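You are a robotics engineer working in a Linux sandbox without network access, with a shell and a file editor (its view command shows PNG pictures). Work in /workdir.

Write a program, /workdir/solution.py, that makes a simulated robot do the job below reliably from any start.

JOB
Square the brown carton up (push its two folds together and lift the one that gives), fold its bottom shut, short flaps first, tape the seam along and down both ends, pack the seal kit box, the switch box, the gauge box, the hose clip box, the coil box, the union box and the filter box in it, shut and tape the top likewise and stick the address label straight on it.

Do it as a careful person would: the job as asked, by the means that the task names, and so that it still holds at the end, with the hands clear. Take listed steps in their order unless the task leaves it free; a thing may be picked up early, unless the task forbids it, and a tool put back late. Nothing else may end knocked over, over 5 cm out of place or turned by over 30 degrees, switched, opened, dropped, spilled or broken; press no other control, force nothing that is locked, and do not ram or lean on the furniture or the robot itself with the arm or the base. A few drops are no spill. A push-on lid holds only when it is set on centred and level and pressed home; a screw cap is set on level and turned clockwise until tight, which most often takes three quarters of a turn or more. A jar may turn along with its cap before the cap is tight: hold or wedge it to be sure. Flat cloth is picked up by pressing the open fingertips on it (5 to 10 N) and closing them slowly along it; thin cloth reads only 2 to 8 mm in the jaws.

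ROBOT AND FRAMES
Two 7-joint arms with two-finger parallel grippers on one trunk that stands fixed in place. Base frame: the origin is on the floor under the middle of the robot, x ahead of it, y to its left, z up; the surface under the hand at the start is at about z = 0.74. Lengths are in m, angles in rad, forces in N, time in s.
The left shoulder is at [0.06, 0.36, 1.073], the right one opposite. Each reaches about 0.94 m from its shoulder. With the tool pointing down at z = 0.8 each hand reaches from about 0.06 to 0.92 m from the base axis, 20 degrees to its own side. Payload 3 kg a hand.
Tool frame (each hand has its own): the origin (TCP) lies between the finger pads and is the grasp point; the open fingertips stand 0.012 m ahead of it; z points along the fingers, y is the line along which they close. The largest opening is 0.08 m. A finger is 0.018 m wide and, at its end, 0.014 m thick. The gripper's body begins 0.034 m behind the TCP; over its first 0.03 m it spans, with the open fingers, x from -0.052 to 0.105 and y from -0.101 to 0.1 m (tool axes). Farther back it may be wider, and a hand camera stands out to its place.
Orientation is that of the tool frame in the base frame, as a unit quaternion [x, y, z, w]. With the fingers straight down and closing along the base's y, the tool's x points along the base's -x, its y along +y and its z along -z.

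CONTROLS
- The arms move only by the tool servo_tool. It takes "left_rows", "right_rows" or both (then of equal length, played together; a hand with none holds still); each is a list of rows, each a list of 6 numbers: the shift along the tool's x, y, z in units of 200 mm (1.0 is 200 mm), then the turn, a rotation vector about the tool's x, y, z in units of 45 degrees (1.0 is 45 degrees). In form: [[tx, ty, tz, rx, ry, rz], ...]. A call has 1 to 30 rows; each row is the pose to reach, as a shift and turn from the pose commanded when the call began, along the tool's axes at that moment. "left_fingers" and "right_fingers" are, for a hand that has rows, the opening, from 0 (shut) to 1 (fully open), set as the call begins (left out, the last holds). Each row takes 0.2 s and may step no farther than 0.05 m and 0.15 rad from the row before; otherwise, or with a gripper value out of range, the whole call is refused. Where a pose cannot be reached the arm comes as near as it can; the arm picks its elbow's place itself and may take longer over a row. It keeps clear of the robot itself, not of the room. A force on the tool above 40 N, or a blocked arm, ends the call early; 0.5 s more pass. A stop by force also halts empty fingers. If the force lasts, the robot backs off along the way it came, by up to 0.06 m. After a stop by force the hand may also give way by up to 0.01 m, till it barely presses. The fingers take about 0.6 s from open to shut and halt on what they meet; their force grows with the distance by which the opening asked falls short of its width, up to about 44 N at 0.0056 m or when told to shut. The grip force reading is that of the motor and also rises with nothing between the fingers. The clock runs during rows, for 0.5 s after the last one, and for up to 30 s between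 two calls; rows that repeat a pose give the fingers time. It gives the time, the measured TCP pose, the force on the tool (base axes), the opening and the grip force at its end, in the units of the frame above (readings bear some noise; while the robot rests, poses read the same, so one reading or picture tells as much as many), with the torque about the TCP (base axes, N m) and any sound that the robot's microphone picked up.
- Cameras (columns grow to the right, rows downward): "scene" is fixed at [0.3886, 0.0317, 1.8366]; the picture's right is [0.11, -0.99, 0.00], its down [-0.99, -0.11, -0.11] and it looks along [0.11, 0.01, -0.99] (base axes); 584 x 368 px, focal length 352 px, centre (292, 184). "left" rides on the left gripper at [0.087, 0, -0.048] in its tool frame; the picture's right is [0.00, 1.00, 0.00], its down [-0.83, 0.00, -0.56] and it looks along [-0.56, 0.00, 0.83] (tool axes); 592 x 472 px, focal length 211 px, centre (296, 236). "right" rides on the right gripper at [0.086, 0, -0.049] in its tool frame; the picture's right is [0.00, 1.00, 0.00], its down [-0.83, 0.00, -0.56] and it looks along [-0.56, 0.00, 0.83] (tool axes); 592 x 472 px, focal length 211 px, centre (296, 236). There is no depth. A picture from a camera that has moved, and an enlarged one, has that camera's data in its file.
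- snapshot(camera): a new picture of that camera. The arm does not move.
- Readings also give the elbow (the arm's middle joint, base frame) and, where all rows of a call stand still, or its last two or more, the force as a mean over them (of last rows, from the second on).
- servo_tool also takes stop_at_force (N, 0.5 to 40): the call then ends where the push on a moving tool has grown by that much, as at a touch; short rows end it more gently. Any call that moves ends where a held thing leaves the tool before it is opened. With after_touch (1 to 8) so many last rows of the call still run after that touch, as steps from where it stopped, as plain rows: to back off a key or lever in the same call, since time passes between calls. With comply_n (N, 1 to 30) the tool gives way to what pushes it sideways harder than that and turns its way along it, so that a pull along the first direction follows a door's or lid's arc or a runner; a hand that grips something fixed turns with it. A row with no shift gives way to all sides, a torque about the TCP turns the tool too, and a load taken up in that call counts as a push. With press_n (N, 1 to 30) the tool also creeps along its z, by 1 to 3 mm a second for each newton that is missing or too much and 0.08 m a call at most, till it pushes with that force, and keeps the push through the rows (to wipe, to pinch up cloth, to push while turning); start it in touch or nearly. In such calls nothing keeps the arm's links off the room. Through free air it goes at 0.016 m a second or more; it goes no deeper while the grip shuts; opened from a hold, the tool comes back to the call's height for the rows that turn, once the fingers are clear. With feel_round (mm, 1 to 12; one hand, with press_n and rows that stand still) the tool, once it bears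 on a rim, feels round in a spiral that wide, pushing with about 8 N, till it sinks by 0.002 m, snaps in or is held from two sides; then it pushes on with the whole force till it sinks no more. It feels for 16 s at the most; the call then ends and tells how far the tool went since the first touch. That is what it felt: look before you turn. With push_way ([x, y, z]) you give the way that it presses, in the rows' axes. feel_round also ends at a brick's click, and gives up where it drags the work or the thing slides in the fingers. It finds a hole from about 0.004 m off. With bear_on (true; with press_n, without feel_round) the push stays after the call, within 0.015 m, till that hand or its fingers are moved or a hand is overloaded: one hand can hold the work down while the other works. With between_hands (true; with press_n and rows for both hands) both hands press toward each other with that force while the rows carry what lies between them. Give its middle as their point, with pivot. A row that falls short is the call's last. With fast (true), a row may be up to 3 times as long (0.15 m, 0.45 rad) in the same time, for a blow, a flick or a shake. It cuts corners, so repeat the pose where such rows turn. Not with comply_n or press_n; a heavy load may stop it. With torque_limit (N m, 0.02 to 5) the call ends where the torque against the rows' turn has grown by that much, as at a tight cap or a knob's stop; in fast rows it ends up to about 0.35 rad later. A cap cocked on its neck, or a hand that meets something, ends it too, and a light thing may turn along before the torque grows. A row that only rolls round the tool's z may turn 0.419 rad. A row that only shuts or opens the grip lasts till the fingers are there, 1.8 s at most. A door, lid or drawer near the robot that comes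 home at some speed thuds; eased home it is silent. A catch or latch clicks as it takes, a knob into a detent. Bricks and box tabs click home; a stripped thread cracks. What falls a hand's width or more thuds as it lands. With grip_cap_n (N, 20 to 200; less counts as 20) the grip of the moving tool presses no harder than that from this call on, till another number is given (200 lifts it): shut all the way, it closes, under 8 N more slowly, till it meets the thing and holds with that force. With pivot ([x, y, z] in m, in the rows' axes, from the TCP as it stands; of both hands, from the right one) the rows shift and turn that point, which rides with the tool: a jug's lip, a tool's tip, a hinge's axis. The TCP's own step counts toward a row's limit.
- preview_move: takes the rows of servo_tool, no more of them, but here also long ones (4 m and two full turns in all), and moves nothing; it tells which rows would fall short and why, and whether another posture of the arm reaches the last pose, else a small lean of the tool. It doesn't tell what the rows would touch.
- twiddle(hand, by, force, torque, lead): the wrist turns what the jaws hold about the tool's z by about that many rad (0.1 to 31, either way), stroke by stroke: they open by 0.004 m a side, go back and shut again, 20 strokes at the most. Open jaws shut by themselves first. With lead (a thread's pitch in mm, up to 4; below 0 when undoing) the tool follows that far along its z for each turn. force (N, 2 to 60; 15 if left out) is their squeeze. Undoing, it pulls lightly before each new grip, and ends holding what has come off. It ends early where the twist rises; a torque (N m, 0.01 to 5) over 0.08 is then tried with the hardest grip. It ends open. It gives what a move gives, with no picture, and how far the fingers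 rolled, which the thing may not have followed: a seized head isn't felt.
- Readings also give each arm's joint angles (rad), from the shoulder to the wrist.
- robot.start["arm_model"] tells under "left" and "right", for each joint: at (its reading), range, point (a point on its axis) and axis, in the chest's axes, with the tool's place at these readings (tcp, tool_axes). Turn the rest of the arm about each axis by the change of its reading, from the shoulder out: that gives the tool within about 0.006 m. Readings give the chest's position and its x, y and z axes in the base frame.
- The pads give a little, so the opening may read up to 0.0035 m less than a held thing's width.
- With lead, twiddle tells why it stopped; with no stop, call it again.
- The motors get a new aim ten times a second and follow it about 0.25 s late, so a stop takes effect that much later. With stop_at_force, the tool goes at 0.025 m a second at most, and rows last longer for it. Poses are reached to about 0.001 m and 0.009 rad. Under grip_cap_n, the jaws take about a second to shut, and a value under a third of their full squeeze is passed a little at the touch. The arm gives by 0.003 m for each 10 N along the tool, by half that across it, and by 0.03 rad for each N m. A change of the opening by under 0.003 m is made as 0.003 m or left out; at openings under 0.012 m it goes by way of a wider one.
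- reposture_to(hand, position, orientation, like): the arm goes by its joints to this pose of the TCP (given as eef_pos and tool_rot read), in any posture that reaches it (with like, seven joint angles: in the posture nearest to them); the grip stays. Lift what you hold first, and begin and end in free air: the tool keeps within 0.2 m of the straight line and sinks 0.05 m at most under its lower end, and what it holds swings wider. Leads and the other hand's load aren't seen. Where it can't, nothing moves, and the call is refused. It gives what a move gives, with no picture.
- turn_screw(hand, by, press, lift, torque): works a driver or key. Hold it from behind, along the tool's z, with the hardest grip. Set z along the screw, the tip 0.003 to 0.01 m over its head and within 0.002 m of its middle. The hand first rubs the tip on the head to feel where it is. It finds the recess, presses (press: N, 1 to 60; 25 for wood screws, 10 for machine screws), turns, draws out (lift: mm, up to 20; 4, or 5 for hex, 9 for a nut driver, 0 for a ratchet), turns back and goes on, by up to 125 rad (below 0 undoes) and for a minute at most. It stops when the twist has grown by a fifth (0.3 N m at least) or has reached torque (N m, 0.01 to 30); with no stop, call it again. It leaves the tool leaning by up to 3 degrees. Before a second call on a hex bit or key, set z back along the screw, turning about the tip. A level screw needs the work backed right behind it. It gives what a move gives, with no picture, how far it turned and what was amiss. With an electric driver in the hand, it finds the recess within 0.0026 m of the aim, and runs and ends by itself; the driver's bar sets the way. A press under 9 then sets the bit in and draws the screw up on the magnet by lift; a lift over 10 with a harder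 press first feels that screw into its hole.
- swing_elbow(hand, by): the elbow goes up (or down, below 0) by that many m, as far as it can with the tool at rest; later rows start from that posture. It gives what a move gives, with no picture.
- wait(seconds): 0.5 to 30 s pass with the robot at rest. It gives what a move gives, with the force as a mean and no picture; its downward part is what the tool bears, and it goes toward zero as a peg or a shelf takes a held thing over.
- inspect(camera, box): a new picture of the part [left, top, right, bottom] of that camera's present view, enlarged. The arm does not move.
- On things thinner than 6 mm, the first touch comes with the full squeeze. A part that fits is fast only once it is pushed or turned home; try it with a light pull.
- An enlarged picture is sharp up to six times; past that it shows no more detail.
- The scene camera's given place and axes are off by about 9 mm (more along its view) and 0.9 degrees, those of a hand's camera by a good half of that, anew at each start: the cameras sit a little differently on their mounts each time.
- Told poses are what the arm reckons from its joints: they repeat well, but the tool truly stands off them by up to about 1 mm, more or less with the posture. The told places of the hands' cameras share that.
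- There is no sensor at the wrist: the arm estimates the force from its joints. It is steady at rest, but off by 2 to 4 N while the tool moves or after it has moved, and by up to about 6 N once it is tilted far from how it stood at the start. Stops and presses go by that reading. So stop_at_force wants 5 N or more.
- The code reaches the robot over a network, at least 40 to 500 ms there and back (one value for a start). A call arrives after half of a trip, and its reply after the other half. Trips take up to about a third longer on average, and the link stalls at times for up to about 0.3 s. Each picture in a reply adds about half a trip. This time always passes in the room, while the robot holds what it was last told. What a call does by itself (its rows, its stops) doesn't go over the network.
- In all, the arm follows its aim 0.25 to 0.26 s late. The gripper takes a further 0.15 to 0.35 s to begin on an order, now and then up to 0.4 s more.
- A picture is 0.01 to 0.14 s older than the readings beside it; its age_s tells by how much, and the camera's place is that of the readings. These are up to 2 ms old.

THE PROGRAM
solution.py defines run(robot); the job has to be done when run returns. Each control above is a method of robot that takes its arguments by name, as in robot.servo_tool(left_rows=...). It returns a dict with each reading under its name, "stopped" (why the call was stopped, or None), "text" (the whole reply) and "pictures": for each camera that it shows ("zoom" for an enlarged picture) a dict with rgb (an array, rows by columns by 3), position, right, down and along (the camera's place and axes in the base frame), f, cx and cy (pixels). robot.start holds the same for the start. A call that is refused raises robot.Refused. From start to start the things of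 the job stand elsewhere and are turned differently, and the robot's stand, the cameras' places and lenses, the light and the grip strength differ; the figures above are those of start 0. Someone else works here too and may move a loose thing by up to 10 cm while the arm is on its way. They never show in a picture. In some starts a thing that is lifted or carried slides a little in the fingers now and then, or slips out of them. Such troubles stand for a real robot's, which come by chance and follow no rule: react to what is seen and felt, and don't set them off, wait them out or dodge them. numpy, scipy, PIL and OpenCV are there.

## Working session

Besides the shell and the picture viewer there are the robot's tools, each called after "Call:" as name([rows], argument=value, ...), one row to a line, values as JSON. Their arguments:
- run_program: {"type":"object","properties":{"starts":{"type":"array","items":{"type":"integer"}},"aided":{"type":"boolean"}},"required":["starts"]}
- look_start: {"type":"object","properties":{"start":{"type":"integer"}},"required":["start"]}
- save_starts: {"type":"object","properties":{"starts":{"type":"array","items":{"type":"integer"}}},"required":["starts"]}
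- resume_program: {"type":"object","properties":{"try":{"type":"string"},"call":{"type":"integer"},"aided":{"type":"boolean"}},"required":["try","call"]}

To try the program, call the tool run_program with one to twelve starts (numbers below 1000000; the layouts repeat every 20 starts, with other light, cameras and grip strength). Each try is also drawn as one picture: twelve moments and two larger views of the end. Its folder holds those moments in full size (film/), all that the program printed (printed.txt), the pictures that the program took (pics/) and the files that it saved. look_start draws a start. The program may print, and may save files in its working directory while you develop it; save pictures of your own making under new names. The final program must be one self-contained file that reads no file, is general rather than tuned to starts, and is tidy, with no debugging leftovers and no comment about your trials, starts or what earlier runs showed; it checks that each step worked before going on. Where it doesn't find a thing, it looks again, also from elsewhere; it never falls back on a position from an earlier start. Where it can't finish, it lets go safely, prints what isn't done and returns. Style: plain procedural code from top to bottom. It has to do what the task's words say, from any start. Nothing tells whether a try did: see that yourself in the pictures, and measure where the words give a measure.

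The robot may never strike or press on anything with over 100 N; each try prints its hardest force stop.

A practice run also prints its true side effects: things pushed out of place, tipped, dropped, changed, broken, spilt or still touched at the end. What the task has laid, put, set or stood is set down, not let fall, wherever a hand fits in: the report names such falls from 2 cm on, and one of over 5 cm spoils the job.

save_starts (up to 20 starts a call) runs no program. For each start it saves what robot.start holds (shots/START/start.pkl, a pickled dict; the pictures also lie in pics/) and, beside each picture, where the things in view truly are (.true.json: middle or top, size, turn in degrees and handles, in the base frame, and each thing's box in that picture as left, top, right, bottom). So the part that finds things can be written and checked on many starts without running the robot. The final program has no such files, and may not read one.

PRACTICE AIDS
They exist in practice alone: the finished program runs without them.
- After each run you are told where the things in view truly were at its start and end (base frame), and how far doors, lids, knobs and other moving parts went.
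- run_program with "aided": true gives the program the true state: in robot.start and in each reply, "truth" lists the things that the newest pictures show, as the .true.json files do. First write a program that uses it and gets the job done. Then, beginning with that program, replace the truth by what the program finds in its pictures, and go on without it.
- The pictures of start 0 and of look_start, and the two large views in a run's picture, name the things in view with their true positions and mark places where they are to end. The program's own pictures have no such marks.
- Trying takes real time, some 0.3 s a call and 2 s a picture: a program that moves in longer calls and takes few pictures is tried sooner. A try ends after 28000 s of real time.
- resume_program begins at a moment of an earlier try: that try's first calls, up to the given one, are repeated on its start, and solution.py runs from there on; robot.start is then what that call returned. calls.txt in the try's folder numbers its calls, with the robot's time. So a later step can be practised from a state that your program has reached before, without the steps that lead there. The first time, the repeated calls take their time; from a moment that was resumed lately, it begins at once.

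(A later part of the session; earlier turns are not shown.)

View /tmp/m.png

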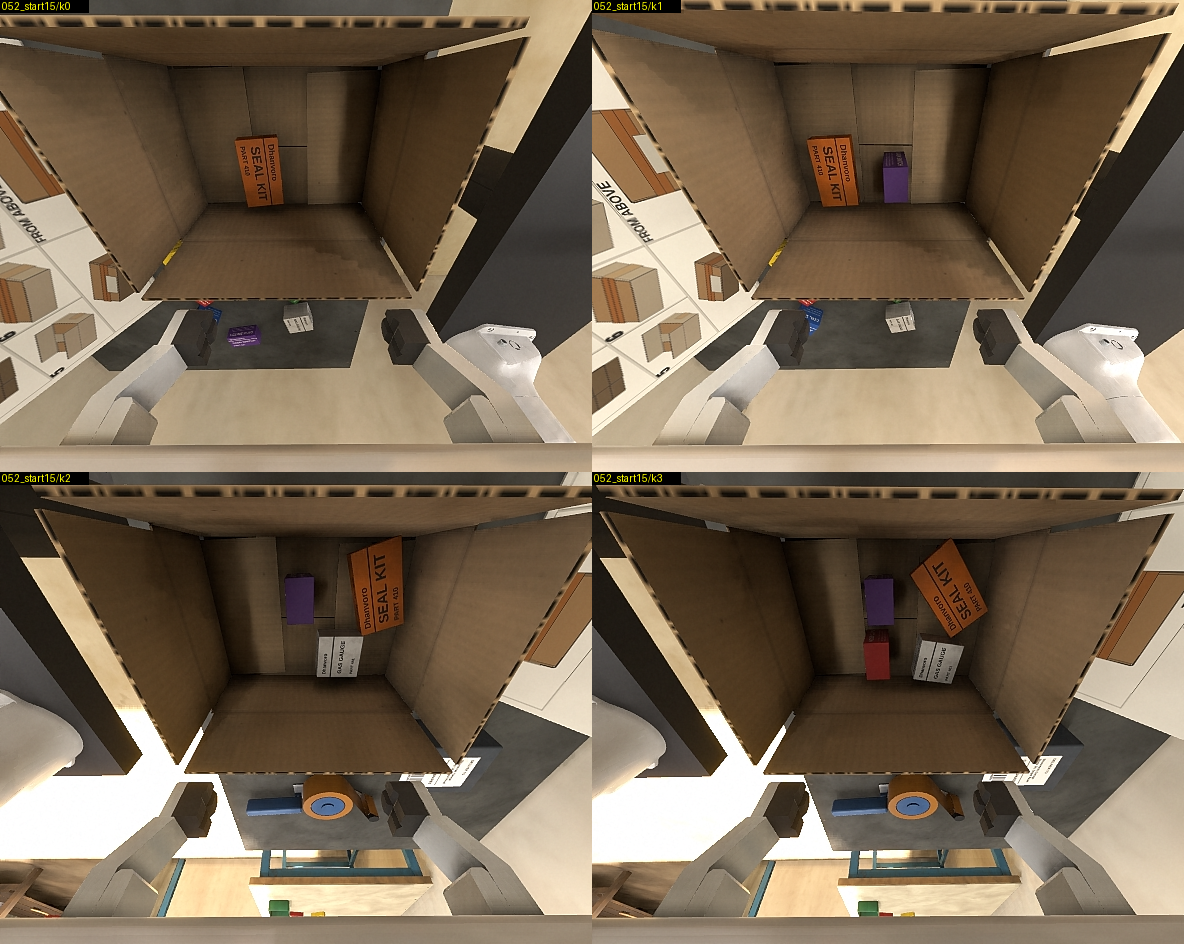

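```bash
cd /workdir; ls; ls dev; wc -l dev/*.py
```

```text
dev
pics
runs
shots
solution.py
start0
tmp
grid.py
kin.py
kinlib.py
layouts.py
lib0.py
loc.py
mk.sh
mont.py
off.py
p1.py
p10.py
p11.py
p12.py
p13.py
p14.py
p15.py
p16.py
p2.py
p3.py
p4.py
p5.py
p6.py
p7.py
p8.py
p9.py
steps.py
tri.py
   13 dev/grid.py
   53 dev/kin.py
   49 dev/kinlib.py
   28 dev/layouts.py
  132 dev/lib0.py
  185 dev/loc.py
   17 dev/mont.py
    7 dev/off.py
   22 dev/p1.py
   12 dev/p10.py
   25 dev/p11.py
    4 dev/p12.py
   12 dev/p13.py
   10 dev/p14.py
    5 dev/p15.py
    8 dev/p16.py
   26 dev/p2.py
   47 dev/p3.py
   18 dev/p4.py
   20 dev/p5.py
   16 dev/p6.py
   19 dev/p7.py
   18 dev/p8.py
    4 dev/p9.py
  176 dev/steps.py
   13 dev/tri.py
  939 total
```

```bash
cd /workdir; cat dev/lib0.py dev/kinlib.py dev/steps.py
```

```text
import numpy as np, cv2, json, pickle, time
from scipy.spatial.transform import Rotation as Rot
from PIL import Image

A = np.array
def unit(v):
    v = A(v, float); return v / np.linalg.norm(v)
def rot(axis, deg):
    return Rot.from_rotvec(unit(axis) * np.radians(deg)).as_matrix()
def frame(z, y):
    z = unit(z); y = A(y, float); y = unit(y - z * (y @ z))
    return np.column_stack([np.cross(y, z), y, z])
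DOWN = frame([0, 0, -1], [0, 1, 0])
S = {}
def note(r):
    S['r'] = r
    return r
def pose(h):
    r = S['r']
    return A(r[h + '_eef_pos'], float), Rot.from_quat(r[h + '_tool_rot']).as_matrix()
def begin(robot):
    S['robot'] = robot; note(robot.start)
    S['cmd'] = {h: pose(h) for h in ('left', 'right')}
def interp(p0, R0, p1, R1, n):
    w = Rot.from_matrix(R0.T @ R1).as_rotvec()
    return [(p0 + (p1 - p0) * k / n, R0 @ Rot.from_rotvec(w * k / n).as_matrix()) for k in range(1, n + 1)]
def play(paths, fingers=None, **kw):
    n = max(len(v) for v in paths.values())
    paths = {h: list(v) + [v[-1]] * (n - len(v)) for h, v in paths.items()}
    fine = {h: [] for h in paths}; last = dict(S['cmd'])
    for k in range(n):
        m = 1
        for h in paths:
            (p0, R0), (p, R) = last[h], paths[h][k]
            m = max(m, int(np.ceil(np.linalg.norm(p - p0) / 0.048)), int(np.ceil(np.linalg.norm(Rot.from_matrix(R0.T @ R).as_rotvec()) / 0.145)))
        for h in paths:
            fine[h] += interp(*last[h], *paths[h][k], m); last[h] = paths[h][k]
    paths = fine
    n = max(len(v) for v in paths.values())
    for i in range(0, n, 30):
        args = dict(kw)
        for h, path in paths.items():
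            path = path + [path[-1]] * (n - len(path))
            p0, R0 = S['cmd'][h]
            part = path[i:i + 30]
            args[h + '_rows'] = [list(map(float, np.r_[R0.T @ (p - p0) / 0.2, Rot.from_matrix(R0.T @ R).as_rotvec() / (np.pi / 4)])) for p, R in part]
            if fingers and h in fingers and i == 0:
                args[h + '_fingers'] = float(fingers[h] / 0.08)
        r = note(S['robot'].servo_tool(**args))
        for h, path in paths.items():
            want = (path + [path[-1]] * (n - len(path)))[i:i + 30][-1]
            p, R = pose(h)
            err = np.linalg.norm(p - want[0]); ang = np.linalg.norm(Rot.from_matrix(R.T @ want[1]).as_rotvec())
            if r['stopped'] or err > 0.015 or ang > 0.08:
                S['cmd'][h] = (p, R)
                print('  off', h, (r['stopped'] or '')[:75], np.round(p - want[0], 4), round(ang, 3))
            else:
                S['cmd'][h] = want
        if r['stopped']: break
    return r
def move(goals, fingers=None, step=0.04, turn=0.13, **kw):
    n = 1
    G = {}
    for h, (p, R) in goals.items():
        p0, R0 = S['cmd'][h]
        p = p0 if p is None else A(p, float); R = R0 if R is None else R
        G[h] = (p, R)
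        n = max(n, int(np.ceil(np.linalg.norm(p - p0) / step)), int(np.ceil(np.linalg.norm(Rot.from_matrix(R0.T @ R).as_rotvec()) / turn)))
    return play({h: interp(*S['cmd'][h], *G[h], n) for h in G}, fingers, **kw)
def go(h, p=None, R=None, w=None, **kw):
    return move({h: (p, R)}, None if w is None else {h: w}, **kw)
def repost(h, p, R, like=None):
    kw = {} if like is None else dict(like=[float(x) for x in like])
    r = note(S['robot'].reposture_to(hand=h, position=[float(x) for x in p], orientation=[float(x) for x in Rot.from_matrix(R).as_quat()], **kw))
    S['cmd'][h] = pose(h)
    return r
def snap(cam, name=None):
    r = S['robot'].snapshot(camera=cam)
    pic = r['pictures'][cam]
    if name:
        Image.fromarray(pic['rgb']).save(name + '.png'); pickle.dump(dict(pic=pic, truth=r.get('truth')), open(name + '.pkl', 'wb'))
    return pic
def zoom(cam, box, name):
    r = S['robot'].inspect(camera=cam, box=[int(x) for x in box])
    pic = r['pictures']['zoom']
    Image.fromarray(pic['rgb']).save(name + '.png'); pickle.dump(dict(pic=pic, truth=r.get('truth')), open(name + '.pkl', 'wb'))
    return pic
def project(pic, P):
    d = A(P, float) - pic['position']
    z = d @ pic['along']
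    return np.stack([pic['cx'] + pic['f'] * (d @ pic['right']) / z, pic['cy'] + pic['f'] * (d @ pic['down']) / z], -1)
def zoom_at(cam, pic, P, half, name):
    u, v = project(pic, P); H, W = pic['rgb'].shape[:2]
    return zoom(cam, [max(0, u - half), max(0, v - half * .8), min(W, u + half), min(H, v + half * .8)], name)
def show(tag=''):
    r = S['r']
    print(tag, 't=%.1f' % r['t'], 'stop:', r['stopped'])
    for h in ('left', 'right'):
        print('   ', h, r[h + '_eef_pos'], 'F', r[h + '_ft_force'], 'T', r[h + '_wrist_torque'], 'w', r[h + '_gripper_width'], 'g', r[h + '_grasp_force'], 'q', r[h + '_joint angles'])
CAMP = A([0.0865, 0, -0.0485]); CAMA = unit([-0.56, 0, 0.83])
def look_pose(target, along, dist, yaxis):
    """tool pose whose camera looks along `along` at target from dist; tool y ~ yaxis"""
    Fw = frame(along, yaxis); Fc = frame(CAMA, [0, 1, 0])
    R = Fw @ Fc.T
    return A(target, float) - unit(along) * dist - R @ CAMP, R
def truth(r=None):
    r = r or S['r']
    return {t['name']: t for t in (r.get('truth') or [])}
def carton_state(tag='', r=None):
    T = truth(r)
    c = T.get('brown carton')
    s = ' '.join(''.join(w[0] for w in n.split()[2:]) + '=%.1f' % t['now'] for n, t in sorted(T.items()) if 'now' in t)
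    print(tag, 'carton', c and (c['centre'], c['yaw'], c['tilt']), s)
def brief(tag=''):
    r = S['r']
    print(tag, 't=%.1f' % r['t'], 'STOP' if r['stopped'] else '', 'L', r['left_eef_pos'], r['left_ft_force'], 'R', r['right_eef_pos'], r['right_ft_force'], [v for k, v in r.items() if 'sound' in k] or '')
sin=lambda a:np.sin(np.radians(a)); cos=lambda a:np.cos(np.radians(a))
def gunpose(roller,t,theta,n=A([0,0,1.]),ug=0.055):
    t=unit(t)
    u=-(t*cos(theta)+n*sin(theta)); v=-t*sin(theta)+n*cos(theta); w=np.cross(u,v)
    return A(roller)-(0.2327-ug)*u+0.0364*v, np.column_stack([-u,v,-w])
def hb(h,tag=''):
    r=S['r']; print(tag,'t=%.1f'%r['t'],(r['stopped'] or '')[:60],r[h+'_eef_pos'],'F',r[h+'_ft_force'],'T',r[h+'_wrist_torque'],'w',r[h+'_gripper_width'],'g',r[h+'_grasp_force'],[v for k, v in r.items() if 'sound' in k] or '')
def tprint(*names):
    for n,t in truth().items():
        if any(k in n for k in names): print('   ',{k:v for k,v in t.items() if k not in('box',)})
def cs(tag=''):
    r=S['r']; T=truth(); c=T.get('brown carton')
    s=' '.join(''.join(w[0] for w in n.split()[2:]) + '=%.0f' % t['now'] for n, t in sorted(T.items()) if 'now' in t)
    print(tag,'t=%.0f'%r['t'],'STOP' if r['stopped'] else '','L',r['left_ft_force'],'R',r['right_ft_force'],c and (c['centre'],c['yaw'],c['tilt']),s,[v for k, v in r.items() if 'sound' in k] or '')
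def fx(z,x):
    z=unit(z); return frame(z,np.cross(z,A(x,float)))
def rod(a,t):
    K=A([[0,-a[2],a[1]],[a[2],0,-a[0]],[-a[1],a[0],0]]); return np.eye(3)+np.sin(t)*K+(1-np.cos(t))*K@K
ARM={}
def load_arms(start):
    chest=A(start['chest position'])
    for h,m in start['arm_model'].items():
        ax=A(m['axis']); ax=ax/np.linalg.norm(ax,axis=1)[:,None]
        ARM[h]=(A(m['at']),A(m['range']),A(m['point'])+chest,ax,A(m['tcp'])+chest,Rot.from_matrix(A(m['tool_axes']).T).as_matrix())
def fk(h,q):
    at,rng,pt,ax,tcp,T=ARM[h]
    R=np.eye(3); t=np.zeros(3); P=[];W=[]
    for i in range(7):
        P.append(R@pt[i]+t); W.append(R@ax[i])
        Ri=rod(ax[i],q[i]-at[i]); t=t+R@(pt[i]-Ri@pt[i]); R=R@Ri
    p=R@tcp+t; P=A(P);W=A(W)
    return p,R@T,np.vstack([np.cross(W,p-P).T,W.T]),P
def ik(h,p,R,q0,it=60,pull=0.15):
    rng=ARM[h][1]; q=A(q0,float); mid=rng.mean(1); half=(rng[:,1]-rng[:,0])/2
    for k in range(it):
        pc,Rc,J,_=fk(h,q)
        e=np.r_[p-pc,0.3*Rot.from_matrix(R@Rc.T).as_rotvec()]; J=J*A([1,1,1,.3,.3,.3])[:,None]
        Ji=J.T@np.linalg.inv(J@J.T+1e-4*np.eye(6))
        dq=Ji@e
        if k<it-6: dq=dq-(np.eye(7)-Ji@J)@(pull*(3*((q-mid)/half)**5+q*A([0,0,1,0,0,0,0])))
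        dq*=min(1,0.3/(np.abs(dq).max()+1e-9))
        q=np.clip(q+dq,rng[:,0],rng[:,1])
    pc,Rc,J,_=fk(h,q)
    return q,np.linalg.norm(p-pc)+0.3*np.linalg.norm(Rot.from_matrix(R@Rc.T).as_rotvec())
def margin(h,q):
    rng=ARM[h][1]; return float(np.minimum(q-rng[:,0],rng[:,1]-q).min())
def postures(h,p,R):
    out=[]
    for q5 in (0,1.5,-1.5):
        for q7 in (-2.5,-0.8,1.0):
            q,e=ik(h,A(p),R,[0.3,0.3,0,2,q5,1.2,q7])
            if e<0.002 and not any(np.abs(q-o).max()<0.3 for o in out): out.append(q)
    return sorted(out,key=lambda q:-min(margin(h,q),0.5)+0.1*abs(q[2])+0.05*abs(q[4]))
def follow(h,q,poses,n=10):
    out=[]
    for p,R in poses:
        p0,R0,_,_=fk(h,q); worst=0; m=9
        for pk,Rk in interp(p0,R0,A(p),R,n):
            q,e=ik(h,pk,Rk,q,it=10); worst=max(worst,e); m=min(m,margin(h,q))
        out.append((q.copy(),worst,m))
    return out
def jump(h,p,R):
    qs=postures(h,p,R)
    print('  jump',h,np.round(p,3),[np.round(q,2).tolist() for q in qs[:1]])
    return repost(h,p,R,qs[0] if qs else None)
Z=A([0,0,1.])
def square(c,yaw,goal):
    """c front wall centre, goal = (x,y) of the squared sleeve's front wall centre"""
    RX = frame([0,0,-1],[1,0,0])
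    def place(a,P):
        k=np.clip((a-15)/55,0,1)
        Q=rot(Z,(yaw+90)*(1-k)); o=A([c[0],c[1],0])*(1-k)+A([goal[0],goal[1],0])*k
        return o+Q@P[0],Q@P[1]
    # local: origin front wall centre; left fold y=+0.12; right fold y=-0.12-0.17cos(a)
    def right(a, pre, tilt=0):
        R = rot([1,0,0],-tilt)@DOWN
        q = A([0, -0.12-0.17*cos(a)+pre*0.00043-0.0035*sin(a), 0.7495+0.17*(sin(a)-sin(2))])
        return place(a,(q-R@A([0,0.0125,0.0055]), R))
    def left(a, pre):
        p = A([0,0.129-pre*0.00043,0.7526+0.001*min(1,max(0,(a-10)/10))])
        if a>48:
            s=0.066
            q=lambda a:A([0,-s*cos(a)+0.0035*sin(a),s*sin(a)+0.0035*cos(a)])
            p=p+q(a)-q(48)
        return place(a,(p,RX))
    up=lambda P,h:(P[0]+[0,0,h],P[1])
    move({'left':up(left(2,-8),0.07),'right':up(right(2,-8),0.07)},{'left':0,'right':0})
    move({'left':up(left(2,-8),0.008),'right':up(right(2,-8),0.008)},step=0.02)
    move({'left':left(2,-8),'right':right(2,-8)},step=0.002)
    move({'left':left(2,25),'right':right(2,25)},step=0.003); cs('sq')
    pre=lambda a:np.interp(a,[2,10,20,40],[25,25,8,3])
    for a0,a1 in [(2,10),(10,20),(20,45),(45,65),(65,86)]:
        aa=np.linspace(a0,a1,7)[1:]
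        play({'left':[left(a,pre(a)) for a in aa],'right':[right(a,pre(a)) for a in aa]}); cs(a1)
    move({'right':right(86,3,20)},turn=0.08)
    def body(a,tilt,down):
        R=rot([1,0,0],-tilt)@DOWN
        return place(a,(A([0, -0.12-0.17*cos(86)+0.0895+0.17*(cos(86)-cos(a)), 0.747+0.17*sin(a)-down])-R@A([0,0.095,-0.034]),R))
    move({'right':body(86,28,0.013)},step=0.003,turn=0.04); cs('press')
    go('left', S['cmd']['left'][0]+[0,0.04,0.06]);go('left', S['cmd']['left'][0]+[0,0.17,0.2]); cs('left away')
    tl=lambda a:np.interp(a,[100,125],[28,35]); dn=lambda a:np.interp(a,[100,140],[0.013,0.005])
    for a0,a1 in [(86,115),(115,133)]:
        play({'right':[body(a,tl(a),dn(a)) for a in np.linspace(a0,a1,9)[1:]]}); cs(a1)
    note(S['robot'].wait(seconds=20))
    play({'right':[body(a,35,0.003) for a in np.linspace(133,88.5,25)[1:]]}); cs('back')
    go('right', S['cmd']['right'][0]+[0,0,0.02],step=0.005)
    go('right', S['cmd']['right'][0]+[0,-0.08,0.1]); cs('free')
def clamp(C,a,half):
    Q=rot([0,1,0],a)
    return {'left':(C+[0,half+0.012,0],Q@fx([0,-1,0],[0,0,1])),'right':(C-[0,half+0.012,0],Q@fx([0,1,0],[0,0,1]))}
def stand(c,goal):
    C=A([c[0],c[1]-0.003,0.873])
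    for h,P in clamp(C+[0,0,0.15],-20,0.2).items(): jump(h,*P)
    move(clamp(C,-20,0.15),{'left':0.05,'right':0.05}); cs('pre')
    move(clamp(C,-20,0.130),step=0.01)
    move(clamp(C,-20,0.1205),step=0.002); cs('squeeze')
    G=A([goal[0]+0.045,goal[1],0])
    move(clamp(C+[0,0,0.04],-20,0.1205),step=0.01); cs('lift')
    move(clamp(G+Z*0.98,-20,0.1205),step=0.02)
    move(clamp(G+Z*0.96,70,0.1205),turn=0.1); cs('turned')
    move(clamp(G+Z*0.888,70,0.1205),step=0.02); cs('low')
    move(clamp(G+Z*0.875,70,0.1205),step=0.002); cs('down')
    move(clamp(G+Z*0.875,70,0.15),step=0.005); cs('free')
    move(clamp(G+Z*1.05,70,0.2))
def shortpose(C,zh,sg,b,s,gap=0.0,tau=45,off=0.028):
    d=A([0,-sg*sin(b),cos(b)]); n=A([0,sg*cos(b),sin(b)])
    R=fx([0,-sg*sin(tau),-cos(tau)],[-1,0,0])
    h=0.012*abs(n@R[:,2])+0.0115*abs(n@R[:,1])
    return A([C[0]+off,C[1]+sg*0.12,zh])+s*d+(0.0035+h+gap)*n,R
def shorts(C,zh,bs,gap=0.0):
    s=lambda b:np.interp(b,[45,90,135],[0.06,0.05,0.04])
    return play({h:[shortpose(C,zh,sg,b,s(b),gap) for b in bs] for h,sg in(('left',1),('right',-1))})
def longpose(C,zh,sg,b,s,gap=0.0,off=0.0):
    d=A([-sg*sin(b),0,cos(b)]); n=A([sg*cos(b),0,sin(b)])
    tau=45 if sg>0 else 25
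    R=frame([-sg*sin(tau),0,-cos(tau)],[0,1,0])
    h=0.011*abs(n@R[:,2])+0.008*abs(n@R[:,0])
    return A([C[0]+sg*0.0853,C[1]+off,zh])+s*d+(0.0035+h+gap)*n,R
def longs(C,zh,bs,gap=0.0):
    s=lambda b:np.interp(b,[45,90],[0.068,0.05])
    return play({h:[longpose(C,zh,sg,b,s(b),gap,0.02*sg) for b in bs] for h,sg in(('left',1),('right',-1))})
def spin(C,ztip):
    def P(a,dz=0):
        Q=rot(Z,a); return A([C[0],C[1],ztip-0.012+dz])+Q@A([-0.087,0,0]),Q@frame([0,0,-1],[1,0,0])
    go('right',*P(0,0.06),w=0.04); go('right',*P(0),step=0.02); go('right',w=0); go('right')
    cs('pinched')
    play({'right':[P(a) for a in np.linspace(0,90,19)[1:]]}); cs('spun')
    go('right',w=0.04); go('right',*P(90,0.06)); cs('free')
def sidepose(C,half,zh,sg,b,s,gap=0.0,tau=45,off=0.0):
    d=A([0,-sg*sin(b),cos(b)]); n=A([0,sg*cos(b),sin(b)])
    R=fx([0,-sg*sin(tau),-cos(tau)],[-1,0,0])
    h=0.012*abs(n@R[:,2])+0.0115*abs(n@R[:,1])
    return A([C[0]+off,C[1]+sg*half,zh])+s*d+(0.0035+h+gap)*n,R
def longs(C,zh,bs,gap=0.0):
    s=lambda b:np.interp(b,[45,90],[0.062,0.05])
    return play({h:[sidepose(C,0.0853,zh,sg,b,s(b),gap) for b in bs] for h,sg in(('left',1),('right',-1))})
L=lambda a,b,n:np.linspace(a,b,n+1)[1:]
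def cpose():
    T=truth()
    for a,b in (('front wall','back wall'),('left wall','right wall'),('front bottom flap','back bottom flap')):
        if 'brown carton '+a in T and 'brown carton '+b in T: return (A(T['brown carton '+a]['centre'])+A(T['brown carton '+b]['centre']))/2
    return A(T['brown carton inside']['top'])
def holdpose(C,zh,dz,e=0.0,tau=35):
    return A([C[0],C[1]+e,zh+0.0136+dz]),fx([0,-sin(tau),-cos(tau)],[0,-1,0])
def close_long(C,zh):
    p,R=holdpose(C,zh,0.13,-0.02); jump('left',p,R); go('left',w=0.08)
    go('left',*holdpose(C,zh,0.045,-0.015),step=0.015); cs('A mid')
    go('left',*holdpose(C,zh,-0.004,0),step=0.005); cs('A down'); snap('left','f0')
    off=0.07
    s=lambda b:np.interp(b,[45,90],[0.062,0.05])
    B=lambda b,gap=0,dz=0:sidepose(C,0.0853,zh+dz,-1,b,s(b),gap,off=off)
    go('right',*B(0,0.05,0.06),w=0); go('right',*B(0,0.03)); go('right',*B(0,0.008))
    for a,b in[(-4,20),(20,45),(45,70),(70,91)]:
        r=play({'right':[B(x) for x in L(a,b,6)]}); cs(b)
        if r['stopped']: return
    snap('left','f1'); snap('scene','f2')
def drag(C,D,ztip,h='left'):
    P=lambda c,dz=0:(A([c[0],c[1]+0.087,ztip-0.012+dz]),DOWN)
    jump(h,*P(C,0.08)); go(h,w=0.04); go(h,*P(C),step=0.02); go(h,w=0); go(h)
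    go(h,*P(D),step=0.01); go(h,w=0.04); go(h,*P(D,0.08)); cs('dragged')
def fold_longs(C,zh):
    move({h:sidepose(C,0.0853,zh+0.1,sg,0,0.062,0.06) for h,sg in(('left',1),('right',-1))},{'left':0,'right':0})
    longs(C,zh,[0],0.03); longs(C,zh,[0],0.008)
    for a,b in[(-4,20),(20,45),(45,70),(70,92)]:
        r=longs(C,zh,L(a,b,6)); cs(b)
        if r['stopped']: return
    note(S['robot'].wait(seconds=15)); cs('held')
    longs(C,zh,L(92,30,12)); cs('back')
    move({h:sidepose(C,0.0853,zh+0.1,sg,0,0.062,0.06) for h,sg in(('left',1),('right',-1))}); cs('free')
def pick_gun(H,yaw):
    u=A([cos(yaw),sin(yaw),0]); R=rot(Z,yaw)@DOWN
    G=A(H)+0.055*u+[0,0,-0.002]
    go('right',G+[0,0,0.3],R,0.045); go('right',G+[0,0,0.02]); go('right',G,step=0.004)
    go('right',G,w=0); go('right',G); hb('right','shut')
    go('right',G+[0,0,0.05],step=0.01); go('right',G+[0,0,0.36]); hb('right','up')
def gs(tag):
    r=S['r']; T=truth(); c=T.get('brown carton inside')
    s=' '.join(''.join(w[0] for w in n.split()[2:]) + '=%.0f' % t['now'] for n, t in sorted(T.items()) if 'now' in t and 'bottom' in n or 'back wall' in n)
    print(tag,'t=%.0f'%r['t'],'STOP' if r['stopped'] else '','L',r['left_ft_force'],'R',r['right_ft_force'],r['right_wrist_torque'],c and (c['top'],c['yaw']),s,[v for k, v in r.items() if 'sound' in k] or '',[n for n in T if 'tape' in n and 'gun' not in n] or '')
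def sidehold(C,zt,dx,dz,tau=22):
    return A([C[0]+dx,C[1]+0.074,zt+0.0135+dz]),fx([0,-sin(tau),-cos(tau)],[0,1,0])
def tour(C,z,tag,views=((1,0.6),(-1,0.6))):
    for k,(sg,w) in enumerate(views):
        P=A([C[0]+sg*0.12,C[1],z])
        p,R=look_pose(P,[-sg*w,-0.6,-0.6],0.22,[1,0,0]); 
        go('left',[S['cmd']['left'][0][0],C[1]+0.15,1.1]); jump('left',p,R)
        pic=snap('left'); zoom_at('left',pic,P,110,'%s%d'%(tag,k))
def tour(C,z,tag):
    h='left'
    go(h,[0.55,C[1]+0.2,1.12])
    P=A([C[0]+0.12,C[1],z]); jump(h,A([C[0]+0.13,C[1],z+0.09]),rot(Z,170)@DOWN if 0 else rot(Z,-170)@DOWN)
    pic=snap(h); zoom_at(h,pic,P,110,tag+'0')
    go(h,[0.55,C[1]+0.1,1.15])
    P=A([C[0]-0.12,C[1],z]); jump(h,A([C[0]-0.17,C[1],z+0.09]),DOWN)
    pic=snap(h); zoom_at(h,pic,P,110,tag+'1')
    go(h,[C[0],C[1],z+0.2]); pic=snap(h,tag+'2')
def peek(h,cam,P,name,half=110):
    best=None; al=unit(A(P)-cam); d=np.linalg.norm(A(P)-cam); q0=S['r'][h+'_joint angles']
    y0=unit(np.cross(al,Z+[0.01,0,0]))
    for roll in range(0,360,30):
        p,R=look_pose(P,al,d,rot(al,roll)@y0)
        if p[2]<cam[2]-0.07: continue
        for qq in (q0,[0.3,0.3,0,2,0,1.2,-0.8]):
            q,e=ik(h,p,R,qq,it=40)
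            sc=min(margin(h,q),0.4)-R[2,2]*0.3
            if e<0.002 and (best is None or sc>best[0]): best=(sc,p,R,q)
    if best is None: print('no peek',cam); return
    try: repost(h,*best[1:])
    except Exception as e: print('refused',cam); return
    pic=snap(h); zoom_at(h,pic,P,half,name)
def tour(C,z,tag):
    h='left'; C=A([C[0],C[1],z])
    go(h,[0.55,C[1]+0.2,1.12]); peek(h,C+[0.2,0.14,0.12],C+[0.12,0,0],tag+'0',80)
    go(h,[0.55,C[1]+0.2,1.15]); peek(h,C+[-0.26,0.05,0.12],C+[-0.12,0,0],tag+'1')
    go(h,[0.5,C[1]+0.1,1.15]); peek(h,C+[-0.05,0.05,0.25],C,tag+'2',140)
def put_gun(H,yaw):
    u=A([cos(yaw),sin(yaw),0]); R=rot(Z,yaw)@DOWN
    G=A(H)+0.055*u+[0,0,-0.002]
    go('right',G+[0,0,0.36],R); go('right',G+[0,0,0.04]); hb('right','low')
    go('right',G-[0,0,0.003],step=0.004,stop_at_force=8); hb('right','down')
    go('right',w=0.045); go('right',G+[0,0,0.3]); tprint('gun')
```

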